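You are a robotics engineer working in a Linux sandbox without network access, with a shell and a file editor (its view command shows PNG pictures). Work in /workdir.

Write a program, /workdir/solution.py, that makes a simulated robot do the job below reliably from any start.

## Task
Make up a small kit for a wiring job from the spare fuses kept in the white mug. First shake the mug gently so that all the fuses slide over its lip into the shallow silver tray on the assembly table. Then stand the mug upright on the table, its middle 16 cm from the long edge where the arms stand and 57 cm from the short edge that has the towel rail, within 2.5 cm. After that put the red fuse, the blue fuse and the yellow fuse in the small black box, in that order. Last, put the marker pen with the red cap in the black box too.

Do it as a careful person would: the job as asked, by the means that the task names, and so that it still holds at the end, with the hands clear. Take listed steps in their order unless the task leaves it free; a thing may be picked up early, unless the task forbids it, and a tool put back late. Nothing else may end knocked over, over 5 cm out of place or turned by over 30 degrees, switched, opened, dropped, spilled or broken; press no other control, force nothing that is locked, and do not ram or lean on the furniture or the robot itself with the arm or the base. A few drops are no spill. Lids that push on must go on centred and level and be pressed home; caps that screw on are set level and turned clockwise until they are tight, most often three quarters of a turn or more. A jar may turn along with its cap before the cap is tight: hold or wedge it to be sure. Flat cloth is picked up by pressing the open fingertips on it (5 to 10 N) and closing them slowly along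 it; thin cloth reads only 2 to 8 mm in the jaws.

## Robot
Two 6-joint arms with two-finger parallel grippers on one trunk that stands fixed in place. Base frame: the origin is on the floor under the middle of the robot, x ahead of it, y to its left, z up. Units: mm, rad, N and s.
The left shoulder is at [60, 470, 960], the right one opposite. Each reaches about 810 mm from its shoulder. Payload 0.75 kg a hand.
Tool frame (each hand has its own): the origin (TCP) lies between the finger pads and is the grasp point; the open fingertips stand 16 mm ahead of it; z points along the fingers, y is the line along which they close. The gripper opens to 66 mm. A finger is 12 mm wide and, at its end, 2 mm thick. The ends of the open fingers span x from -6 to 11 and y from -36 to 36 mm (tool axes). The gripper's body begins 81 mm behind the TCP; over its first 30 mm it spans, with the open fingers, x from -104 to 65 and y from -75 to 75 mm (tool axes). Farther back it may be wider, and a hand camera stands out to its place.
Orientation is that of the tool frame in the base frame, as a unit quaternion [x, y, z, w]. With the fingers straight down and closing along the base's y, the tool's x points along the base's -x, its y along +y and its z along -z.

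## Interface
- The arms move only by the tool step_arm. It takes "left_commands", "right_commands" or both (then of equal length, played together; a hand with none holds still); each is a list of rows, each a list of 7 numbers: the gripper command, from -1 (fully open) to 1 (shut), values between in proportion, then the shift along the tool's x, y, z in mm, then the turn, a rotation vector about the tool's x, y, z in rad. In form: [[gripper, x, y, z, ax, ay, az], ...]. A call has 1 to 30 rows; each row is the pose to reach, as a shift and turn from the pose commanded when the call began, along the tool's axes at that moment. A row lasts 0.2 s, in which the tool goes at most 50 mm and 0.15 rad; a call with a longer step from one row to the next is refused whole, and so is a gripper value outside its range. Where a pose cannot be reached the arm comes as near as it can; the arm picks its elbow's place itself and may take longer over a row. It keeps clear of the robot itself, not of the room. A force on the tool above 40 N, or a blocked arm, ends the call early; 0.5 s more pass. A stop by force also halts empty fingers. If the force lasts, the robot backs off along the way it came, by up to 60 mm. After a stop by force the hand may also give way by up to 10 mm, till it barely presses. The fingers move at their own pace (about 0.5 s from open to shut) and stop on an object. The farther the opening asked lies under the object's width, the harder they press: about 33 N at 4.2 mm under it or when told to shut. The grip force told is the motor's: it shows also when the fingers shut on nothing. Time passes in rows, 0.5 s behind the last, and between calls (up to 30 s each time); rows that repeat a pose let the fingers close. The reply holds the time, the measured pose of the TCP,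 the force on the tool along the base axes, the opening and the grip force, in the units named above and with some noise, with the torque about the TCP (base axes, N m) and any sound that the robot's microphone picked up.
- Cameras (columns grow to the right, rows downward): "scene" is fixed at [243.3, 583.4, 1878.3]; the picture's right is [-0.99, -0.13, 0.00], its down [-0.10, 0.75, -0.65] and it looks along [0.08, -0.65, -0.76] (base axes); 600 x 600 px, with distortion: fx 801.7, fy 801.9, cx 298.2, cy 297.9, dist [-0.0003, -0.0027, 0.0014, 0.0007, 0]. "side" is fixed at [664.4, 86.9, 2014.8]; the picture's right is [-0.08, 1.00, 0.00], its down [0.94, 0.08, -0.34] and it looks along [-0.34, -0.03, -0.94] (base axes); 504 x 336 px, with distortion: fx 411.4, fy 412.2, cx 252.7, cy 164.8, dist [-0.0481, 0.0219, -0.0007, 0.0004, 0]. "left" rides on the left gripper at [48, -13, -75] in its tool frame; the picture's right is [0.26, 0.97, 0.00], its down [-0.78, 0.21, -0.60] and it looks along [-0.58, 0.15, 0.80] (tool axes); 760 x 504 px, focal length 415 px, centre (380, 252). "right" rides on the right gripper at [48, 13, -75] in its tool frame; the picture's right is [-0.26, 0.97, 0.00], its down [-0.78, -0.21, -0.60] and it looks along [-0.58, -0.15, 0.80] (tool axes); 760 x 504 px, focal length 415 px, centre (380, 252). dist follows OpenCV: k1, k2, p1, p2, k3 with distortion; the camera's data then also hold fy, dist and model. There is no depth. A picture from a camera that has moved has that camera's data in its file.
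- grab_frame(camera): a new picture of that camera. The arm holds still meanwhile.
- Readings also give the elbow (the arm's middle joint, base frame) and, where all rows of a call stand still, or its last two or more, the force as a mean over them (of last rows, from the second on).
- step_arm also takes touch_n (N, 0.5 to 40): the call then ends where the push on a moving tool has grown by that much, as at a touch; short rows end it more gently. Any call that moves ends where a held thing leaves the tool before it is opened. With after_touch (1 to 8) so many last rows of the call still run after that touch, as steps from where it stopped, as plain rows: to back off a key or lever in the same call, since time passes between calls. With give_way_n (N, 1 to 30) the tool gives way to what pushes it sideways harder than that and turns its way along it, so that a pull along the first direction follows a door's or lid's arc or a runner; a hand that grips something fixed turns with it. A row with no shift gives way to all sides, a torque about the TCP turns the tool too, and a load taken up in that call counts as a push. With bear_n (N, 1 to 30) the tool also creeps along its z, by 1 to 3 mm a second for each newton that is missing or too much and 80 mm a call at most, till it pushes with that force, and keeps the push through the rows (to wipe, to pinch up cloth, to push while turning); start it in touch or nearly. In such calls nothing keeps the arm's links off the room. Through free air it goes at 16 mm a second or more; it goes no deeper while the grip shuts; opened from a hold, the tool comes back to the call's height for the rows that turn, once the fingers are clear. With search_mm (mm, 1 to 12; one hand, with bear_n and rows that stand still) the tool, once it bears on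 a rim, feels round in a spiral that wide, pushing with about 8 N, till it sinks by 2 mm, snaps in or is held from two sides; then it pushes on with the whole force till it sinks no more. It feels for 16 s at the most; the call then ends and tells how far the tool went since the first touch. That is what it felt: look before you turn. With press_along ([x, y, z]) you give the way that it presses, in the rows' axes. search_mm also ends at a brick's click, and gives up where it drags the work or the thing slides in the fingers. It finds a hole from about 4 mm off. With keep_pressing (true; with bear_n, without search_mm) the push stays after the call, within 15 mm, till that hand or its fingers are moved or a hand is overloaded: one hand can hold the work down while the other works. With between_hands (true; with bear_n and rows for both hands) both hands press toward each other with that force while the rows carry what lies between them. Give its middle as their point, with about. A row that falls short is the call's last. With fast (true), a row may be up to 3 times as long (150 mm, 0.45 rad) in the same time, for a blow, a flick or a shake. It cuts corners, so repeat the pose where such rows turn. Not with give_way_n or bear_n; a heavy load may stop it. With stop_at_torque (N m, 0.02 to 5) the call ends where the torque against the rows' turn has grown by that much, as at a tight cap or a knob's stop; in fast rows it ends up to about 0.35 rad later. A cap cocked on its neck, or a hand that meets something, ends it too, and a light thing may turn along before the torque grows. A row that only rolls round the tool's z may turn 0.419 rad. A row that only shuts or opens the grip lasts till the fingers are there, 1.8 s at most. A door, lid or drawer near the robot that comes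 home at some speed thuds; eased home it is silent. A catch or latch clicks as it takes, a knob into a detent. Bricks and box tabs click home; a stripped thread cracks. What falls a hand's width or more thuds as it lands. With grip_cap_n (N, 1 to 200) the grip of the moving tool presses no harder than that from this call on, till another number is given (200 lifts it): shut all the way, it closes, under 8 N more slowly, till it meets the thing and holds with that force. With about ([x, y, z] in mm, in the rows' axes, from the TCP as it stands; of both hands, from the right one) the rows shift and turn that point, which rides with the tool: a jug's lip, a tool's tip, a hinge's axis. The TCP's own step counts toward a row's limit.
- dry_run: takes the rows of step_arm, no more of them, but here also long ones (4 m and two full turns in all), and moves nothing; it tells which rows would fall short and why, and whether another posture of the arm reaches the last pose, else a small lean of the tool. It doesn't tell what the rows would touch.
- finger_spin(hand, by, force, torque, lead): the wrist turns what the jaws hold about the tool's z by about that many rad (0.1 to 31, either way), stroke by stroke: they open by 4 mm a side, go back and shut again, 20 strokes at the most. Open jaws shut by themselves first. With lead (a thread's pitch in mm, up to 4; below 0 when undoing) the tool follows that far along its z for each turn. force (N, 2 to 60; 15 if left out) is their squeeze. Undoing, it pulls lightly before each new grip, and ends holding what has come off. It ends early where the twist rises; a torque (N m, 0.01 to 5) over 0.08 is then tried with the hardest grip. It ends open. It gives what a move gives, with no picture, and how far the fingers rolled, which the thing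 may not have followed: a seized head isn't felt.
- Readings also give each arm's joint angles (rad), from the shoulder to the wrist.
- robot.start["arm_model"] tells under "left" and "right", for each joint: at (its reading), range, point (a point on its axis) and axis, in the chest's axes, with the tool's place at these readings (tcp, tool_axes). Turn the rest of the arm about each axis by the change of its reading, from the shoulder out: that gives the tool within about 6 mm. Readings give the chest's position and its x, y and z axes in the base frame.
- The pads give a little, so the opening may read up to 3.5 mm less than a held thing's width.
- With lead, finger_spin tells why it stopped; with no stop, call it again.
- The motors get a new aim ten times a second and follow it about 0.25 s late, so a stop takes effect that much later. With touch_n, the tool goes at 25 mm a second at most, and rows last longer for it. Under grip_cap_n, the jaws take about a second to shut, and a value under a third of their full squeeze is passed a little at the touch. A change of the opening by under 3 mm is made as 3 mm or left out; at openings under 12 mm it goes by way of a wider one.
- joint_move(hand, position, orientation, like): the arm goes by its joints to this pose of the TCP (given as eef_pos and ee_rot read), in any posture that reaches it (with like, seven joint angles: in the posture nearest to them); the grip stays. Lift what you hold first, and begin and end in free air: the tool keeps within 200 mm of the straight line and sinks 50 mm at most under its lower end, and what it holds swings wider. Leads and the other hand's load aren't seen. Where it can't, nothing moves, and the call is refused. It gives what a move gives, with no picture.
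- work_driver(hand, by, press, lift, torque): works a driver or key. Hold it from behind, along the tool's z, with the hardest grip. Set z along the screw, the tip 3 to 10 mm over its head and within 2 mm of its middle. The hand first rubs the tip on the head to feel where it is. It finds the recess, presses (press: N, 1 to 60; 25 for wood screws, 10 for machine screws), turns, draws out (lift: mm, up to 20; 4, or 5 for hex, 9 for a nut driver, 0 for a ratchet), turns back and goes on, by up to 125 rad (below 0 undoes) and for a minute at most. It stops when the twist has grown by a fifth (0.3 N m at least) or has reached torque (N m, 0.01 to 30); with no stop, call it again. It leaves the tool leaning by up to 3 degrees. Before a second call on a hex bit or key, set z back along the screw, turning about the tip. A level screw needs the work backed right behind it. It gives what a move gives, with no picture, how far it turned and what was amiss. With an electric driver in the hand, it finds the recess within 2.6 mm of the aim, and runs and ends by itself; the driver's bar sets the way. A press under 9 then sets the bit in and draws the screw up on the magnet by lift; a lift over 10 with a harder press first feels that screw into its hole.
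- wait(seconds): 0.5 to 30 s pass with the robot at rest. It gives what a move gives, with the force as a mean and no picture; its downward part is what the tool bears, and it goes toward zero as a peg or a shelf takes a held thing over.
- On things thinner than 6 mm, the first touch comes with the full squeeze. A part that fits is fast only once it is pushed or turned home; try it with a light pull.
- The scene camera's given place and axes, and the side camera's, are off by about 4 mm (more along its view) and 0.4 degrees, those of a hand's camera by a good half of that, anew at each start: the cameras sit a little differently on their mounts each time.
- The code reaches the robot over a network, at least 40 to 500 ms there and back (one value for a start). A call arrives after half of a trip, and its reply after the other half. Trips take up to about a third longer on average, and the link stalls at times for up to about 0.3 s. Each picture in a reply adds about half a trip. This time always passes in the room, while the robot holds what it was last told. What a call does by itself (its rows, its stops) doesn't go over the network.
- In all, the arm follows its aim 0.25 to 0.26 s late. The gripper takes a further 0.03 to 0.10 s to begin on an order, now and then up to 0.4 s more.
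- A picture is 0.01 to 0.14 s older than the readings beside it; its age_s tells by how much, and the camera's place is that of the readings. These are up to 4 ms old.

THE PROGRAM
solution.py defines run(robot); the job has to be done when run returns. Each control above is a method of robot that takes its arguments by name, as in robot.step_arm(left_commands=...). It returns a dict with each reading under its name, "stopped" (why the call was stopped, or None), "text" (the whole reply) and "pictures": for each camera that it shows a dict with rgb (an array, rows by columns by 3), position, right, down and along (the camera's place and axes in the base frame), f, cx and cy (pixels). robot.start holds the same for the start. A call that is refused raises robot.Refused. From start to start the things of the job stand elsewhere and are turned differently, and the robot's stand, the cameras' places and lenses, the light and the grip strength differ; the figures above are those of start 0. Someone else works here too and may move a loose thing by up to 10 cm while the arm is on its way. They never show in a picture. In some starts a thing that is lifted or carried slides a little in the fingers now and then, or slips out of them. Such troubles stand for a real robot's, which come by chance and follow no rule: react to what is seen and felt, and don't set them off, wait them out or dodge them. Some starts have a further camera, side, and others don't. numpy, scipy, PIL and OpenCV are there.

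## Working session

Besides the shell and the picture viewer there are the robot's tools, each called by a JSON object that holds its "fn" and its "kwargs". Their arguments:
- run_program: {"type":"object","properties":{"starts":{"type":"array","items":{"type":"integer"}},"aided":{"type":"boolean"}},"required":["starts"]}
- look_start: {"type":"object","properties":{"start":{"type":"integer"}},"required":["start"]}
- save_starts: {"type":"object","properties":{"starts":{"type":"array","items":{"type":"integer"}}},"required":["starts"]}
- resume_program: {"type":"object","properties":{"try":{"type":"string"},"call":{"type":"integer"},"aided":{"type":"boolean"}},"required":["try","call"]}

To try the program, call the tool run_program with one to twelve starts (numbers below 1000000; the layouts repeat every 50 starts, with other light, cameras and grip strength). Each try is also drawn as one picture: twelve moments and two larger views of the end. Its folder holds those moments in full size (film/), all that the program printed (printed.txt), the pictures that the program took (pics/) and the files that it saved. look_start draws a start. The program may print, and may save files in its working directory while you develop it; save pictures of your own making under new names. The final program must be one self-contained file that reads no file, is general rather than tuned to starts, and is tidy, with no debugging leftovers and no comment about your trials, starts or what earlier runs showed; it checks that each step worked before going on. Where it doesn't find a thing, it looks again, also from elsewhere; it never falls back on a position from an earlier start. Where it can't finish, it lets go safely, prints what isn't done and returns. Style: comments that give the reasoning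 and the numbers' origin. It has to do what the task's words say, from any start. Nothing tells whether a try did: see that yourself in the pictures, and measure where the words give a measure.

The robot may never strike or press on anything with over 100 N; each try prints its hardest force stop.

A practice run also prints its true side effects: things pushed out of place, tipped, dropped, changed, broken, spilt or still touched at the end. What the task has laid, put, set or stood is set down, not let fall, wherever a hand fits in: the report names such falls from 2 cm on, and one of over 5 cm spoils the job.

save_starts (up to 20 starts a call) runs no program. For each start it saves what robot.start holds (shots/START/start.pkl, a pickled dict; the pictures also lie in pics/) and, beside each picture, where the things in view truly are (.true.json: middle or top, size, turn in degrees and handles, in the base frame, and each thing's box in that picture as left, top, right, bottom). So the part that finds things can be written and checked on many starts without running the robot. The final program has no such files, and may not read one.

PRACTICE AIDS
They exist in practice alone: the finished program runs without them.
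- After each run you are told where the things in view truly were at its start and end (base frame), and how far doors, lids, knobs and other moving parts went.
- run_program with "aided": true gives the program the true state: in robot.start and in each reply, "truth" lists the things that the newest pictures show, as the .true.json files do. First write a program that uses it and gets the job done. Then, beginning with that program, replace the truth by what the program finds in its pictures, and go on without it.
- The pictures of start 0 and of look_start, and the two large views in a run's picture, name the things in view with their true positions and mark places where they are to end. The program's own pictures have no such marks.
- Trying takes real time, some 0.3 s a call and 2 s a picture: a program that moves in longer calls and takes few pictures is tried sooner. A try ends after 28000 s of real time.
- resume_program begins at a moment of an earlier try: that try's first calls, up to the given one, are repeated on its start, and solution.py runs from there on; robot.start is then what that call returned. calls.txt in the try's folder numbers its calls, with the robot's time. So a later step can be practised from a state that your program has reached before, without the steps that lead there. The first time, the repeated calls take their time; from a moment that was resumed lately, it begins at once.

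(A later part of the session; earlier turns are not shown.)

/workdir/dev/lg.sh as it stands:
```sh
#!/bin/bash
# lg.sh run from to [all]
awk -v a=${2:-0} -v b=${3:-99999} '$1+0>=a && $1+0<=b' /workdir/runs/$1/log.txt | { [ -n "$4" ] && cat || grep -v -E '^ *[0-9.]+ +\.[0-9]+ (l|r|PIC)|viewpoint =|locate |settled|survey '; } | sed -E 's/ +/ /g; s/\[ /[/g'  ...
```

{"fn": "run_program", "kwargs": {"starts": [15,16,18,21,22,23,24,25,26,27,40,84], "aided": true}}

```text
start 15: the program ran to its end; ended at 578 s after 268 calls; force stops 0; side effects: none; picture: runs/026_start15/film.png
truly, at the start (base frame, mm): mug middle [412.0, 130.0, 967.0], turned -180.0 degrees; parts tray middle [444.0, 4.0, 935.0], turned -3.0 degrees; assembly table top [682.0, -223.0, 920.0], turned -90.0 degrees; fuse middle [432.0, 118.0, 931.0], turned -90.0 degrees; parts tray middle [336.0, -317.0, 947.0], turned -8.0 degrees; fuse middle [432.0, 143.0, 936.0], turned -90.0 degrees; fuse middle [432.0, 145.0, 943.0], turned -98.0 degrees; marker pen middle [307.0, -151.0, 929.0], turned -86.0 degrees; sponge middle [585.0, -400.0, 936.0]; spanner middle [575.0, 20.0, 923.0], turned -86.0 degrees; fuel injector middle [575.0, -170.0, 995.0], turned -90.0 degrees
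truly, at the end (base frame, mm): mug middle [422.0, 122.0, 967.0], turned -169.0 degrees; parts tray middle [444.0, 4.0, 935.0], turned -3.0 degrees; assembly table top [682.0, -223.0, 920.0], turned -90.0 degrees; fuse middle [338.0, -308.0, 928.0], turned 16.0 degrees; parts tray middle [339.0, -313.0, 947.0], turned -9.0 degrees; fuse middle [373.0, -318.0, 928.0], turned -13.0 degrees; fuse middle [308.0, -276.0, 928.0], turned 132.0 degrees; marker pen middle [333.0, -311.0, 941.0], turned -146.0 degrees; radiator cap middle [570.0, 435.0, 935.0], turned -10.0 degrees; sponge middle [585.0, -400.0, 936.0]; cap tester pump handle middle [656.0, 520.0, 1063.0], turned to -0.0 degrees (shut 0.0, open 35.0); cap tester bleed button middle [634.0, 564.0, 941.0], slid to -0.0 (shut 0.0, open 6.0); fuel injector middle [575.0, -170.0, 995.0], turned -90.0 degrees
truly, parts that move: cap tester pump handle turns from 0 (shut) to 35 (open) degrees: -0 at the start, -0 to -0 on the way, -0 at the end; cap tester bleed button slides from 0 (shut) to 6 (open) mm: -0 at the start, -0 to -0 on the way, -0 at the end; ring filer crank turns from 0 (shut) to 360 (open) degrees: 0 at the start, 0 to 0 on the way, 0 at the end
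All done. setbacks 0
RESULT mug axis [10.7 -4.4] cpu 160 setbacks 0

start 16: the program ran to its end; ended at 611 s after 276 calls; force stops 0; side effects: none; picture: runs/026_start16/film.png
truly, at the start (base frame, mm): mug middle [362.0, 180.0, 967.0], turned -180.0 degrees; parts tray middle [380.0, 10.0, 935.0], turned -90.0 degrees; assembly table top [632.0, -173.0, 920.0], turned -90.0 degrees; fuse middle [382.0, 168.0, 931.0], turned -90.0 degrees; parts tray middle [316.0, -262.0, 947.0], turned 69.0 degrees; fuse middle [382.0, 193.0, 936.0], turned -90.0 degrees; fuse middle [382.0, 195.0, 943.0], turned -98.0 degrees; marker pen middle [283.0, 14.0, 929.0], turned 104.0 degrees; sponge middle [535.0, -350.0, 936.0]; spanner middle [525.0, 70.0, 923.0], turned -86.0 degrees; radiator cap middle [520.0, 485.0, 935.0], turned -10.0 degrees; piston middle [620.0, -230.0, 972.0], turned -70.0 degrees
truly, at the end (base frame, mm): mug middle [376.0, 144.0, 967.0], turned -173.0 degrees; parts tray middle [370.0, 16.0, 935.0], turned -93.0 degrees; assembly table top [632.0, -173.0, 920.0], turned -90.0 degrees; fuse middle [311.0, -265.0, 928.0], turned -34.0 degrees; parts tray middle [313.0, -262.0, 947.0], turned 71.0 degrees; fuse middle [344.0, -236.0, 928.0], turned -48.0 degrees; fuse middle [306.0, -306.0, 928.0], turned -22.0 degrees; marker pen middle [312.0, -263.0, 941.0], turned 114.0 degrees; radiator cap middle [520.0, 485.0, 935.0], turned -10.0 degrees; cap tester pump handle middle [606.0, 570.0, 1063.0], turned to -0.0 degrees (shut 0.0, open 35.0); sponge middle [535.0, -350.0, 936.0]; cap tester bleed button middle [584.0, 614.0, 941.0], slid to -0.0 (shut 0.0, open 6.0); radiator cap middle [670.0, 485.0, 935.0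], turned 10.0 degrees; piston middle [620.0, -230.0, 972.0], turned -70.0 degrees
truly, parts that move: cap tester pump handle turns from 0 (shut) to 35 (open) degrees: -0 at the start, -0 to -0 on the way, -0 at the end; cap tester bleed button slides from 0 (shut) to 6 (open) mm: -0 at the start, -0 to -0 on the way, -0 at the end; ring filer crank turns from 0 (shut) to 360 (open) degrees: 0 at the start, 0 to 0 on the way, 0 at the end
All done. setbacks 0
RESULT mug axis [ 14.9 -33.7] cpu 146 setbacks 0

start 18: the program ran to its end; ended at 580 s after 242 calls; force stops 0; side effects: none; picture: runs/026_start18/film.png
truly, at the start (base frame, mm): mug middle [462.0, 80.0, 967.0], turned -180.0 degrees; parts tray middle [489.0, -84.0, 935.0], turned 104.0 degrees; assembly table top [732.0, -272.0, 920.0], turned -90.0 degrees; fuse middle [482.0, 68.0, 931.0], turned -90.0 degrees; parts tray middle [452.0, -406.0, 947.0], turned 51.0 degrees; fuse middle [482.0, 93.0, 936.0], turned -90.0 degrees; fuse middle [482.0, 95.0, 943.0], turned -98.0 degrees; marker pen middle [365.0, -55.0, 929.0], turned -76.0 degrees; radiator cap middle [620.0, 385.0, 935.0], turned -10.0 degrees; sponge middle [635.0, -450.0, 936.0]; cap tester pump handle middle [706.0, 470.0, 1063.0], turned to -0.0 degrees (shut 0.0, open 35.0); cap tester bleed button middle [684.0, 514.0, 941.0], slid to -0.0 (shut 0.0, open 6.0); fuel injector middle [625.0, -220.0, 995.0], turned -90.0 degrees
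truly, at the end (base frame, mm): mug middle [472.0, 86.0, 967.0], turned 152.0 degrees; parts tray middle [490.0, -80.0, 935.0], turned 104.0 degrees; assembly table top [732.0, -272.0, 920.0], turned -90.0 degrees; fuse middle [472.0, -409.0, 928.0], turned -41.0 degrees; parts tray middle [455.0, -406.0, 947.0], turned 51.0 degrees; fuse middle [421.0, -411.0, 938.0], turned 91.0 degrees; fuse middle [477.0, -373.0, 928.0], turned -98.0 degrees; marker pen middle [455.0, -401.0, 941.0], turned 96.0 degrees; radiator cap middle [620.0, 385.0, 935.0], turned -10.0 degrees; sponge middle [635.0, -450.0, 936.0]; cap tester pump handle middle [706.0, 470.0, 1063.0], turned to -0.0 degrees (shut 0.0, open 35.0); cap tester bleed button middle [684.0, 514.0, 941.0], slid to -0.0 (shut 0.0, open 6.0); fuel injector middle [625.0, -220.0, 995.0], turned -90.0 degrees
truly, parts that move: cap tester pump handle turns from 0 (shut) to 35 (open) degrees: -0 at the start, -0 to -0 on the way, -0 at the end; cap tester bleed button slides from 0 (shut) to 6 (open) mm: -0 at the start, -0 to -0 on the way, -0 at the end; ring filer crank turns from 0 (shut) to 360 (open) degrees: 0 at the start, 0 to 0 on the way, 0 at the end
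All done. setbacks 0
RESULT mug axis [ 8.8 -3.9] cpu 129 setbacks 0

start 21: the program ran to its end; ended at 500 s after 233 calls; force stops 0; side effects: none; picture: runs/026_start21/film.png
truly, at the start (base frame, mm): mug middle [412.0, 130.0, 967.0], turned -180.0 degrees; parts tray middle [439.0, -65.0, 935.0], turned -88.0 degrees; assembly table top [682.0, -223.0, 920.0], turned -90.0 degrees; fuse middle [432.0, 118.0, 931.0], turned -90.0 degrees; parts tray middle [421.0, -260.0, 947.0], turned -4.0 degrees; fuse middle [432.0, 145.0, 943.0], turned -98.0 degrees; marker pen middle [317.0, -14.0, 929.0], turned -99.0 degrees; radiator cap middle [570.0, 435.0, 935.0], turned -10.0 degrees; sponge middle [585.0, -400.0, 936.0]; cap tester pump handle middle [656.0, 520.0, 1063.0], turned to -0.0 degrees (shut 0.0, open 35.0); cap tester bleed button middle [634.0, 564.0, 941.0], slid to -0.0 (shut 0.0, open 6.0); fuel injector middle [575.0, -170.0, 995.0], turned -90.0 degrees
truly, at the end (base frame, mm): mug middle [421.0, 123.0, 967.0], turned -172.0 degrees; parts tray middle [439.0, -68.0, 935.0], turned -87.0 degrees; assembly table top [682.0, -223.0, 920.0], turned -90.0 degrees; fuse middle [430.0, -247.0, 928.0], turned -178.0 degrees; parts tray middle [423.0, -258.0, 947.0], turned -4.0 degrees; fuse middle [405.0, -287.0, 928.0], turned 169.0 degrees; fuse middle [386.0, -239.0, 938.0], turned -9.0 degrees; marker pen middle [418.0, -252.0, 940.0], turned -144.0 degrees; radiator cap middle [570.0, 435.0, 935.0], turned -10.0 degrees; sponge middle [585.0, -400.0, 936.0]; cap tester pump handle middle [656.0, 520.0, 1063.0], turned to -0.0 degrees (shut 0.0, open 35.0); cap tester bleed button middle [634.0, 564.0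, 941.0], slid to -0.0 (shut 0.0, open 6.0); fuel injector middle [575.0, -170.0, 995.0], turned -90.0 degrees
truly, parts that move: cap tester pump handle turns from 0 (shut) to 35 (open) degrees: -0 at the start, -0 to -0 on the way, -0 at the end; cap tester bleed button slides from 0 (shut) to 6 (open) mm: -0 at the start, -0 to -0 on the way, -0 at the end; ring filer crank turns from 0 (shut) to 360 (open) degrees: 0 at the start, 0 to 0 on the way, 0 at the end
All done. setbacks 0
RESULT mug axis [ 9.8 -4.4] cpu 127 setbacks 0

start 22: the program ran to its end; ended at 544 s after 227 calls; force stops 0; side effects: table sponge was pushed out of place; table sponge was dropped, not set down; picture: runs/026_start22/film.png
truly, at the start (base frame, mm): mug middle [412.0, 130.0, 967.0], turned -180.0 degrees; parts tray middle [449.0, -18.0, 935.0], turned 67.0 degrees; assembly table top [682.0, -223.0, 920.0], turned -90.0 degrees; fuse middle [432.0, 118.0, 931.0], turned -90.0 degrees; parts tray middle [337.0, -212.0, 947.0], turned 90.0 degrees; fuse middle [432.0, 143.0, 936.0], turned -90.0 degrees; fuse middle [432.0, 145.0, 943.0], turned -98.0 degrees; marker pen middle [292.0, -20.0, 929.0], turned 74.0 degrees; sponge middle [585.0, -400.0, 936.0]; spanner middle [575.0, 20.0, 923.0], turned -86.0 degrees; fuel injector middle [575.0, -170.0, 995.0], turned -90.0 degrees; radiator cap middle [570.0, 435.0, 935.0], turned -10.0 degrees
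truly, at the end (base frame, mm): mug middle [426.0, 137.0, 967.0], turned -176.0 degrees; parts tray middle [448.0, -21.0, 935.0], turned 67.0 degrees; assembly table top [682.0, -223.0, 920.0], turned -90.0 degrees; fuse middle [365.0, -210.0, 928.0], turned 178.0 degrees; parts tray middle [338.0, -210.0, 947.0], turned 91.0 degrees; fuse middle [332.0, -210.0, 928.0], turned 179.0 degrees; fuse middle [343.0, -168.0, 928.0], turned 89.0 degrees; marker pen middle [344.0, -211.0, 941.0], turned 53.0 degrees; radiator cap middle [570.0, 435.0, 935.0], turned -10.0 degrees; cap tester pump handle middle [656.0, 520.0, 1063.0], turned to -0.0 degrees (shut 0.0, open 35.0); cap tester bleed button middle [634.0, 564.0, 941.0], slid to -0.0 (shut 0.0, open 6.0); fuel injector middle [575.0, -170.0, 995.0], turned -90.0 degrees
truly, parts that move: cap tester pump handle turns from 0 (shut) to 35 (open) degrees: -0 at the start, -0 to -0 on the way, -0 at the end; cap tester bleed button slides from 0 (shut) to 6 (open) mm: -0 at the start, -0 to -0 on the way, -0 at the end; ring filer crank turns from 0 (shut) to 360 (open) degrees: 0 at the start, 0 to 0 on the way, 0 at the end
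All done. setbacks 1
RESULT mug axis [15.   8.3] cpu 133 setbacks 1

start 23: the program ran to its end; ended at 471 s after 236 calls; force stops 0; side effects: none; picture: runs/026_start23/film.png
truly, at the start (base frame, mm): mug middle [462.0, 130.0, 967.0], turned -180.0 degrees; parts tray middle [486.0, -21.0, 935.0], turned -131.0 degrees; assembly table top [732.0, -223.0, 920.0], turned -90.0 degrees; fuse middle [482.0, 118.0, 931.0], turned -90.0 degrees; parts tray middle [394.0, -325.0, 947.0], turned -74.0 degrees; fuse middle [482.0, 145.0, 943.0], turned -98.0 degrees; marker pen middle [351.0, -25.0, 929.0], turned 76.0 degrees; sponge middle [635.0, -400.0, 936.0]
truly, at the end (base frame, mm): mug middle [464.0, 124.0, 967.0], turned -171.0 degrees; parts tray middle [487.0, -18.0, 935.0], turned -131.0 degrees; assembly table top [732.0, -223.0, 920.0], turned -90.0 degrees; fuse middle [400.0, -318.0, 928.0], turned 23.0 degrees; parts tray middle [397.0, -324.0, 947.0], turned -74.0 degrees; fuse middle [412.0, -361.0, 928.0], turned 113.0 degrees; fuse middle [379.0, -287.0, 928.0], turned 115.0 degrees; marker pen middle [399.0, -321.0, 941.0], turned 148.0 degrees; radiator cap middle [620.0, 435.0, 935.0], turned -10.0 degrees; sponge middle [635.0, -400.0, 936.0]
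truly, parts that move: cap tester pump handle turns from 0 (shut) to 35 (open) degrees: -0 at the start, -0 to -0 on the way, -0 at the end; cap tester bleed button slides from 0 (shut) to 6 (open) mm: -0 at the start, -0 to -0 on the way, -0 at the end; ring filer crank turns from 0 (shut) to 360 (open) degrees: 0 at the start, 0 to 0 on the way, 0 at the end
All done. setbacks 0
RESULT mug axis [ 2.8 -3. ] cpu 129 setbacks 0

start 24: the program ran to its end; ended at 1361 s after 612 calls; force stops 1, the hardest at 40 N; side effects: table tray was pushed out of place; picture: runs/026_start24/film.png
truly, at the start (base frame, mm): mug middle [362.0, 180.0, 967.0], turned -180.0 degrees; parts tray middle [413.0, -85.0, 935.0], turned -86.0 degrees; assembly table top [632.0, -173.0, 920.0], turned -90.0 degrees; fuse middle [382.0, 168.0, 931.0], turned -90.0 degrees; parts tray middle [332.0, -273.0, 947.0], turned 127.0 degrees; fuse middle [382.0, 195.0, 943.0], turned -98.0 degrees; marker pen middle [266.0, 52.0, 929.0], turned -76.0 degrees; sponge middle [535.0, -350.0, 936.0]; spanner middle [525.0, 70.0, 923.0], turned -86.0 degrees; fuel injector middle [525.0, -120.0, 995.0], turned -90.0 degrees; piston middle [620.0, -230.0, 972.0], turned -70.0 degrees; fitted oil filter middle [650.0, 40.0, 1028.0], turned -90.0 degrees
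truly, at the end (base frame, mm): mug middle [373.0, 170.0, 967.0], turned -154.0 degrees; parts tray middle [330.0, -253.0, 990.0], turned 71.0 degrees; assembly table top [632.0, -173.0, 920.0], turned -90.0 degrees; fuse middle [346.0, -265.0, 928.0], turned -28.0 degrees; parts tray middle [341.0, -278.0, 947.0], turned 126.0 degrees; fuse middle [363.0, -310.0, 928.0], turned -54.0 degrees; fuse middle [376.0, -260.0, 993.0], turned 102.0 degrees; marker pen middle [266.0, 52.0, 929.0], turned -76.0 degrees; radiator cap middle [520.0, 485.0, 935.0], turned -10.0 degrees; sponge middle [535.0, -350.0, 936.0]; radiator cap middle [670.0, 485.0, 935.0], turned 10.0 degrees; piston middle [620.0, -230.0, 972.0], turned -70.0 degrees
truly, parts that move: cap tester pump handle turns from 0 (shut) to 35 (open) degrees: -0 at the start, -0 to -0 on the way, -0 at the end; cap tester bleed button slides from 0 (shut) to 6 (open) mm: -0 at the start, -0 to -0 on the way, -0 at the end; ring filer crank turns from 0 (shut) to 360 (open) degrees: 0 at the start, 0 to 0 on the way, 0 at the end
Not done: put the yellow fuse in the box; put the  setbacks 29
RESULT mug axis [10.1 -1.7] cpu 266 setbacks 29

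start 25: the program ran to its end; ended at 555 s after 266 calls; force stops 0; side effects: none; picture: runs/026_start25/film.png
truly, at the start (base frame, mm): mug middle [462.0, 80.0, 967.0], turned -180.0 degrees; parts tray middle [496.0, -81.0, 935.0], turned -170.0 degrees; assembly table top [732.0, -272.0, 920.0], turned -90.0 degrees; fuse middle [482.0, 68.0, 931.0], turned -90.0 degrees; parts tray middle [489.0, -282.0, 947.0], turned -30.0 degrees; fuse middle [482.0, 95.0, 943.0], turned -98.0 degrees; marker pen middle [345.0, -116.0, 929.0], turned -68.0 degrees; radiator cap middle [620.0, 385.0, 935.0], turned -10.0 degrees; sponge middle [635.0, -450.0, 936.0]; cap tester pump handle middle [706.0, 470.0, 1063.0], turned to -0.0 degrees (shut 0.0, open 35.0); cap tester bleed button middle [684.0, 514.0, 941.0], slid to -0.0 (shut 0.0, open 6.0); fuel injector middle [625.0, -220.0, 995.0], turned -90.0 degrees
truly, at the end (base frame, mm): mug middle [473.0, 86.0, 967.0], turned 172.0 degrees; parts tray middle [500.0, -79.0, 935.0], turned -170.0 degrees; assembly table top [732.0, -272.0, 920.0], turned -90.0 degrees; fuse middle [502.0, -273.0, 928.0], turned 158.0 degrees; parts tray middle [497.0, -282.0, 947.0], turned -29.0 degrees; fuse middle [508.0, -317.0, 928.0], turned 5.0 degrees; fuse middle [475.0, -245.0, 928.0], turned -145.0 degrees; marker pen middle [496.0, -281.0, 941.0], turned -70.0 degrees; radiator cap middle [620.0, 385.0, 935.0], turned -10.0 degrees; sponge middle [635.0, -450.0, 936.0]; cap tester pump handle middle [706.0, 470.0, 1063.0], turned to -0.0 degrees (shut 0.0, open 35.0); cap tester bleed button middle [684.0, 514.0, 941.0], slid to -0.0 (shut 0.0, open 6.0); fuel injector middle [625.0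, -220.0, 995.0], turned -90.0 degrees
truly, parts that move: cap tester pump handle turns from 0 (shut) to 35 (open) degrees: -0 at the start, -0 to -0 on the way, -0 at the end; cap tester bleed button slides from 0 (shut) to 6 (open) mm: -0 at the start, -0 to -0 on the way, -0 at the end; ring filer crank turns from 0 (shut) to 360 (open) degrees: 0 at the start, 0 to 0 on the way, 0 at the end
All done. setbacks 0
RESULT mug axis [11.8  2.4] cpu 148 setbacks 0

start 26: the program ran to its end; ended at 513 s after 239 calls; force stops 0; side effects: none; picture: runs/026_start26/film.png
truly, at the start (base frame, mm): mug middle [362.0, 180.0, 967.0], turned -180.0 degrees; parts tray middle [389.0, 13.0, 935.0], turned 69.0 degrees; assembly table top [632.0, -173.0, 920.0], turned -90.0 degrees; fuse middle [382.0, 168.0, 931.0], turned -90.0 degrees; parts tray middle [385.0, -188.0, 947.0], turned 141.0 degrees; fuse middle [382.0, 193.0, 936.0], turned -90.0 degrees; fuse middle [382.0, 195.0, 943.0], turned -98.0 degrees; marker pen middle [263.0, -8.0, 929.0], turned -109.0 degrees; sponge middle [535.0, -350.0, 936.0]; spanner middle [525.0, 70.0, 923.0], turned -86.0 degrees; fitted oil filter middle [650.0, 40.0, 1028.0], turned -90.0 degrees; test port plug middle [650.0, 125.0, 973.0], turned -90.0 degrees; piston middle [620.0, -230.0, 972.0], turned -70.0 degrees
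truly, at the end (base frame, mm): mug middle [367.0, 183.0, 967.0], turned -158.0 degrees; parts tray middle [390.0, 14.0, 935.0], turned 69.0 degrees; assembly table top [632.0, -173.0, 920.0], turned -90.0 degrees; fuse middle [386.0, -186.0, 938.0], turned -12.0 degrees; parts tray middle [386.0, -187.0, 947.0], turned 141.0 degrees; fuse middle [425.0, -176.0, 928.0], turned 7.0 degrees; fuse middle [354.0, -171.0, 928.0], turned 56.0 degrees; marker pen middle [389.0, -181.0, 962.0], turned -79.0 degrees; radiator cap middle [520.0, 485.0, 935.0], turned -10.0 degrees; cap tester pump handle middle [606.0, 570.0, 1063.0], turned to -0.0 degrees (shut 0.0, open 35.0); sponge middle [535.0, -350.0, 936.0]; cap tester bleed button middle [584.0, 614.0, 941.0], slid to -0.0 (shut 0.0, open 6.0); radiator cap middle [670.0, 485.0, 935.0], turned 10.0 degrees; piston middle [620.0, -230.0, 972.0], turned -70.0 degrees
truly, parts that move: cap tester pump handle turns from 0 (shut) to 35 (open) degrees: -0 at the start, -0 to -0 on the way, -0 at the end; cap tester bleed button slides from 0 (shut) to 6 (open) mm: -0 at the start, -0 to -0 on the way, -0 at the end; ring filer crank turns from 0 (shut) to 360 (open) degrees: 0 at the start, 0 to 0 on the way, 0 at the end
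All done. setbacks 0
RESULT mug axis [ 4.6 10.1] cpu 157 setbacks 0

start 27: the program ran to its end; ended at 537 s after 259 calls; force stops 0; side effects: none; picture: runs/026_start27/film.png
truly, at the start (base frame, mm): mug middle [412.0, 230.0, 967.0], turned -180.0 degrees; parts tray middle [467.0, 59.0, 935.0], turned 79.0 degrees; assembly table top [682.0, -123.0, 920.0], turned -90.0 degrees; fuse middle [432.0, 218.0, 931.0], turned -90.0 degrees; parts tray middle [380.0, -161.0, 947.0], turned -147.0 degrees; fuse middle [432.0, 243.0, 936.0], turned -90.0 degrees; fuse middle [432.0, 245.0, 943.0], turned -98.0 degrees; marker pen middle [306.0, 60.0, 929.0], turned 51.0 degrees; sponge middle [585.0, -300.0, 936.0]; spanner middle [575.0, 120.0, 923.0], turned -86.0 degrees; radiator cap middle [570.0, 535.0, 935.0], turned -10.0 degrees
truly, at the end (base frame, mm): mug middle [422.0, 227.0, 967.0], turned -148.0 degrees; parts tray middle [467.0, 59.0, 935.0], turned 79.0 degrees; assembly table top [682.0, -123.0, 920.0], turned -90.0 degrees; fuse middle [386.0, -155.0, 928.0], turned -140.0 degrees; parts tray middle [386.0, -161.0, 947.0], turned -147.0 degrees; fuse middle [388.0, -195.0, 928.0], turned -156.0 degrees; fuse middle [413.0, -136.0, 928.0], turned 129.0 degrees; marker pen middle [389.0, -159.0, 941.0], turned 79.0 degrees; radiator cap middle [570.0, 535.0, 935.0], turned -10.0 degrees; sponge middle [585.0, -300.0, 936.0]; cap tester pump handle middle [656.0, 620.0, 1063.0], turned to -0.0 degrees (shut 0.0, open 35.0); cap tester bleed button middle [634.0, 664.0, 941.0], slid to -0.0 (shut 0.0, open 6.0)
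truly, parts that move: cap tester pump handle turns from 0 (shut) to 35 (open) degrees: -0 at the start, -0 to -0 on the way, -0 at the end; cap tester bleed button slides from 0 (shut) to 6 (open) mm: -0 at the start, -0 to -0 on the way, -0 at the end; ring filer crank turns from 0 (shut) to 360 (open) degrees: 0 at the start, 0 to 0 on the way, 0 at the end
All done. setbacks 0
RESULT mug axis [8.1 7.1] cpu 144 setbacks 0

start 40: the program ran to its end; ended at 1426 s after 664 calls; force stops 3, the hardest at 40 N; side effects: table tray was pushed out of place; table tray is still touched; fuse is still touched; picture: runs/026_start40/film.png
truly, at the start (base frame, mm): mug middle [412.0, 230.0, 967.0], turned -180.0 degrees; parts tray middle [474.0, 60.0, 935.0], turned 87.0 degrees; assembly table top [682.0, -123.0, 920.0], turned -90.0 degrees; fuse middle [432.0, 218.0, 931.0], turned -90.0 degrees; parts tray middle [414.0, -179.0, 947.0], turned -111.0 degrees; fuse middle [432.0, 245.0, 943.0], turned -98.0 degrees; marker pen middle [306.0, 77.0, 929.0], turned -123.0 degrees; sponge middle [585.0, -300.0, 936.0]; spanner middle [575.0, 120.0, 923.0], turned -86.0 degrees
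truly, at the end (base frame, mm): mug middle [419.0, 211.0, 967.0], turned -172.0 degrees; parts tray middle [329.0, -528.0, 935.0], turned 2.0 degrees; assembly table top [682.0, -123.0, 920.0], turned -90.0 degrees; fuse middle [429.0, -157.0, 928.0], turned -107.0 degrees; parts tray middle [417.0, -172.0, 947.0], turned -112.0 degrees; fuse middle [408.0, -192.0, 928.0], turned 74.0 degrees; fuse middle [297.0, -482.0, 941.0], turned 2.0 degrees; marker pen middle [306.0, 77.0, 929.0], turned -123.0 degrees; sponge middle [585.0, -300.0, 936.0]
truly, parts that move: cap tester pump handle turns from 0 (shut) to 35 (open) degrees: -0 at the start, -0 to -0 on the way, -0 at the end; cap tester bleed button slides from 0 (shut) to 6 (open) mm: -0 at the start, -0 to -0 on the way, -0 at the end; ring filer crank turns from 0 (shut) to 360 (open) degrees: 0 at the start, 0 to 0 on the way, 0 at the end
Not done: put the yellow fuse in the box; put the  setbacks 32
RESULT mug axis [  7.8 -16.4] cpu 296 setbacks 32

start 84: the program ran to its end; ended at 4290 s after 1833 calls; force stops 0; side effects: marker on the floor; picture: runs/026_start84/film.png
truly, at the start (base frame, mm): mug middle [562.0, 180.0, 967.0], turned -180.0 degrees; parts tray middle [567.0, 22.0, 935.0], turned -76.0 degrees; assembly table top [832.0, -173.0, 920.0], turned -90.0 degrees; fuse middle [582.0, 168.0, 931.0], turned -90.0 degrees; parts tray middle [581.0, -200.0, 947.0], turned -83.0 degrees; fuse middle [582.0, 195.0, 943.0], turned -98.0 degrees; marker pen middle [450.0, -45.0, 929.0], turned 75.0 degrees
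truly, at the end (base frame, mm): mug middle [574.0, 173.0, 967.0], turned -148.0 degrees; parts tray middle [563.0, -21.0, 935.0], turned -71.0 degrees; assembly table top [832.0, -173.0, 920.0], turned -90.0 degrees; fuse middle [626.0, -196.0, 928.0], turned -172.0 degrees; parts tray middle [593.0, -195.0, 947.0], turned -82.0 degrees; fuse middle [615.0, -160.0, 940.0], turned -163.0 degrees; fuse middle [564.0, -217.0, 928.0], turned -2.0 degrees; marker pen middle [157.0, -467.0, 9.0], turned -126.0 degrees
truly, parts that move: cap tester pump handle turns from 0 (shut) to 35 (open) degrees: -0 at the start, -0 to -0 on the way, -0 at the end; cap tester bleed button slides from 0 (shut) to 6 (open) mm: -0 at the start, -0 to -0 on the way, -0 at the end; ring filer crank turns from 0 (shut) to 360 (open) degrees: 0 at the start, 0 to 0 on the way, 0 at the end
Not done: put the pen in the box; check that the m setbacks 65
RESULT mug axis [10.1  3.1] cpu 1229 setbacks 65
```

```bash
cd /workdir; cat > dev/ev.sh <<'E'
#!/bin/bash
# ev.sh run [n] : the events of a run
grep -E "PRINT|MOVED| take | draw_out | put |TRUE fuses|press =|heard|take_mug \[|mug_shift =|$3" /workdir/runs/$1/log.txt | sed -E 's/ +/ /g; s/\.0([],)])/\1/g' | cut -c1-${W:-140} | awk '{k=$0; sub(/^ *[0-9.]+ /,"",k); if(k ~ /^TRUE/){ if(k!=p) print; p=k} else print}' | head -${2:-40}
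E
chmod +x dev/ev.sh; echo 16; W=150 dev/lg.sh 026_start16 0 40 | grep '#'; dev/ev.sh 026_start16 60 | grep -E 'mug|PRINT'; echo 22; dev/ev.sh 026_start22 14
```

```text
16
 2.5 #1 search mug [384.2 171.6 920. ] h 178 tilt [0. 0.] q 0.82 seen 0.86 ERR [3.2 -8.4 0.5] yaw -2.2 ttilt 0 1.3s
 2.5 #2 search tray [383.3 3.3 920. ] h 90 tilt [0. 0.] q 0.92 seen 0.73 ERR [3.3 -6.7 0. ] yaw -0.1 ttilt 0 0.7s
 2.5 #3 search box [320.9 -267.7 920. ] h 69 tilt [0. 0.] q 0.75 seen 0.79 ERR [4.9 -5.7 0.5] yaw 0.3 ttilt 0 0.7s
 2.5 #4 search pen [286.8 5.2 929. ] h 104 tilt [0. 0.] q 0.88 seen 1.00 ERR [3.8 -8.8 0. ] yaw -0.4 ttilt 0 1.0s
 10.4 #5 search corner [244. 706.3 920. ] h -3 tilt [0.8 -0. ] q 0.80 seen 0.97 ERR [24. -43.7 -0. ] yaw -3.2 ttilt 0 0.4s
 14.2 #6 refine corner [231.6 731.1 919.2] h -1 tilt [0.4 -2.4] q 0.83 seen 0.63 ERR [11.6 -18.9 -0.8] yaw -1.4 ttilt 0 0.4s
 18.3 #7 search mug [384. 172.1 920. ] h 178 tilt [0. 0.] q 0.82 seen 0.86 ERR [3. -7.9 0.5] yaw -1.6 ttilt 0 1.3s
 18.3 #8 search tray [383.4 3.3 920. ] h 90 tilt [0. 0.] q 0.91 seen 0.73 ERR [3.4 -6.7 0. ] yaw -0.1 ttilt 0 0.7s
 25.1 #9 search mug [371.9 179.8 917.4] h 178 tilt [-2.3 1.7] q 0.73 seen 0.90 ERR [-9.1 -0.2 -2.1] yaw -2.1 ttilt 0 1.1s
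 33.6 #10 refine mug [392.1 184. 938.8] h 176 tilt [-4.5 -0.4] q 0.83 seen 0.38 ERR [11.1 4. 19.3] yaw -4.1 ttilt 0 0.8s
 37.0 #11 refine mug [392.4 183.4 937.8] h 176 tilt [-4.5 -0.6] q 0.81 seen 0.41 ERR [11.4 3.4 18.3] yaw -3.8 ttilt 0 0.6s
 2.5 survey mug tray box pen
 2.5 #1 search mug [384.2 171.6 920. ] h 178 tilt [0. 0.] q 0.82 seen 0.86 ERR [ 3.2 -8.4 0.5] yaw -2.2 ttilt 0 1.3s
 14.2 mug_shift 
 14.2 survey mug tray
 18.3 #7 search mug [384. 172.1 920. ] h 178 tilt [0. 0.] q 0.82 seen 0.86 ERR [ 3. -7.9 0.5] yaw -1.6 ttilt 0 1.3s
 18.3 mug_shift = [ 7. -30. 0.] 
 18.3 take_mug [ 7. -30. 0.]
 18.3 mug_cost = 2.7 
 18.3 mug_cost = 4.9 
 18.3 locate left mug
 25.1 #9 search mug [371.9 179.8 917.4] h 178 tilt [-2.3 1.7] q 0.73 seen 0.90 ERR [-9.1 -0.2 -2.1] yaw -2.1 ttilt 0 1.1s
 25.1 steer left mug Plan(0.0 at [300. 184.2 974.4] h -92 p 30 open 28) 80 40
 33.6 #10 refine mug [392.1 184. 938.8] h 176 tilt [-4.5 -0.4] q 0.83 seen 0.38 ERR [11.1 4. 19.3] yaw -4.1 ttilt 0 0.8s
 37.0 #11 refine mug [392.4 183.4 937.8] h 176 tilt [-4.5 -0.6] q 0.81 seen 0.41 ERR [11.4 3.4 18.3] yaw -3.8 ttilt 0 0.6s
22
 0.0 get_bearings 
 2.8 .1 l 10 [ 302.9 472.3 1156.8] F [14. -1. 11.] w 66.0 0.1 J [-32 158 190] 
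 2.8 .2 PIC scene
 2.8 .3 PIC side
 2.8 survey mug tray box pen
 2.8 .4 PIC scene
 2.8 #1 search mug [425. 133.6 920. ] h 177 tilt [0. 0.] q 0.80 seen 0.86 ERR [-6. 3.6 0.5] yaw -2.6 ttilt 0 1.1s
 2.8 #2 search tray [443.5 -13.5 920. ] h 67 tilt [0. 0.] q 0.85 seen 0.73 ERR [-5.5 4.5 0. ] yaw -0.2 ttilt 0 0.5s
 2.8 #3 search box [ 331.8 -204.9 920. ] h 90 tilt [0. 0.] q 0.84 seen 0.87 ERR [-5.2 7.1 0.5] yaw 0.1 ttilt 0 0.8s
 2.8 #4 search pen [287.3 -14.5 929. ] h 74 tilt [0. 0.] q 0.88 seen 1.00 ERR [-4.7 5.5 0. ] yaw -0.2 ttilt 0 1.1s
 11.3 .5 l 5 [ 247.6 559.6 1158.3] F [12. 4. 10.] w 66.0 0.0 J [-44 166 192] 
 11.3 .6 PIC left
 11.3 #5 search corner [275.8 678.1 921.8] h 2 tilt [-0.7 1.3] q 0.81 seen 0.98 ERR [ 5.8 -21.9 1.8] yaw 1.6 ttilt 0 0.5s
 15.2 .7 l 7 [278. 648.3 990.1] F [ 2. -1. 7.] w 66.0 0.0 J [-23 205 131] 
```

```bash
cd /workdir; ls; ls runs | tail -30; wc -l src/*.py; cat dev/ev.sh; cat dev/lg.sh; cat dev/fm.py
```

```text
dev
pics
runs
shots
solution.py
src
src_bak1
src_bak2
src_bak3
src_bak4
start0
v
019_start0
019_start1
019_start11
019_start12
019_start13
019_start14
019_start19
019_start34
019_start38
019_start47
019_start6
019_start9
020_start34
021_start34
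022_start34
023_start34
024_start34
025_start34
026_start15
026_start16
026_start18
026_start21
026_start22
026_start23
026_start24
026_start25
026_start26
026_start27
026_start40
026_start84
   19 src/00_head.py
   98 src/10_geometry.py
  334 src/20_vision.py
   86 src/30_model.py
  200 src/40_arm.py
  160 src/50_plans.py
  478 src/60_job.py
 1375 total
#!/bin/bash
# ev.sh run [n] : the events of a run
grep -E "PRINT|MOVED| take | draw_out | put |TRUE fuses|press =|heard|take_mug \[|mug_shift =|$3" /workdir/runs/$1/log.txt | sed -E 's/ +/ /g; s/\.0([],)])/\1/g' | cut -c1-${W:-140} | awk '{k=$0; sub(/^ *[0-9.]+ /,"",k); if(k ~ /^TRUE/){ if(k!=p) print; p=k} else print}' | head -${2:-40}
#!/bin/bash
# lg.sh run from to [all]
awk -v a=${2:-0} -v b=${3:-99999} '$1+0>=a && $1+0<=b' /workdir/runs/$1/log.txt | { [ -n "$4" ] && cat || grep -v -E '^ *[0-9.]+ +\.[0-9]+ (l|r|PIC)|viewpoint =|locate |settled|survey '; } | sed -E 's/ +/ /g; s/\[ /[/g' | cut -c1-${W:-200}
import sys,cv2,numpy as np
# fm.py cols scale run n n n ... [run n ...]   (n:z = zoom x2 round the fit)
cols,sc=int(sys.argv[1]),float(sys.argv[2]); ims=[]
for a in sys.argv[3:]:
    if 'start' in a: run=a; continue
    im=cv2.imread(f'/workdir/runs/{run}/f{int(a.split(":")[0]):03d}.jpg')
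    if ':' in a:
        g=(im[...,1]>200)&(im[...,0]<90)&(im[...,2]<90); g[:30]=0; ys,xs=np.nonzero(g); c=np.clip([int(np.median(xs)),int(np.median(ys))],[190,126],[im.shape[1]-190,im.shape[0]-126]) if len(xs) else (380,252)
        top=im[:28,:400].copy(); im=cv2.resize(im[c[1]-126:c[1]+126,c[0]-190:c[0]+190],None,fx=2,fy=2,interpolation=cv2.INTER_CUBIC); im[:28,:400]=top
    ims.append(cv2.resize(im,None,fx=sc*min(1,504/im.shape[0]),fy=sc*min(1,504/im.shape[0]),interpolation=cv2.INTER_AREA))
H=max(i.shape[0] for i in ims);W=max(i.shape[1] for i in ims)
M=np.zeros((H*((len(ims)+cols-1)//cols),W*cols,3),np.uint8)
for k,i in enumerate(ims): M[k//cols*H:k//cols*H+i.shape[0],k%cols*W:k%cols*W+i.shape[1]]=i
cv2.imwrite('/workdir/v/a.png',M)
```

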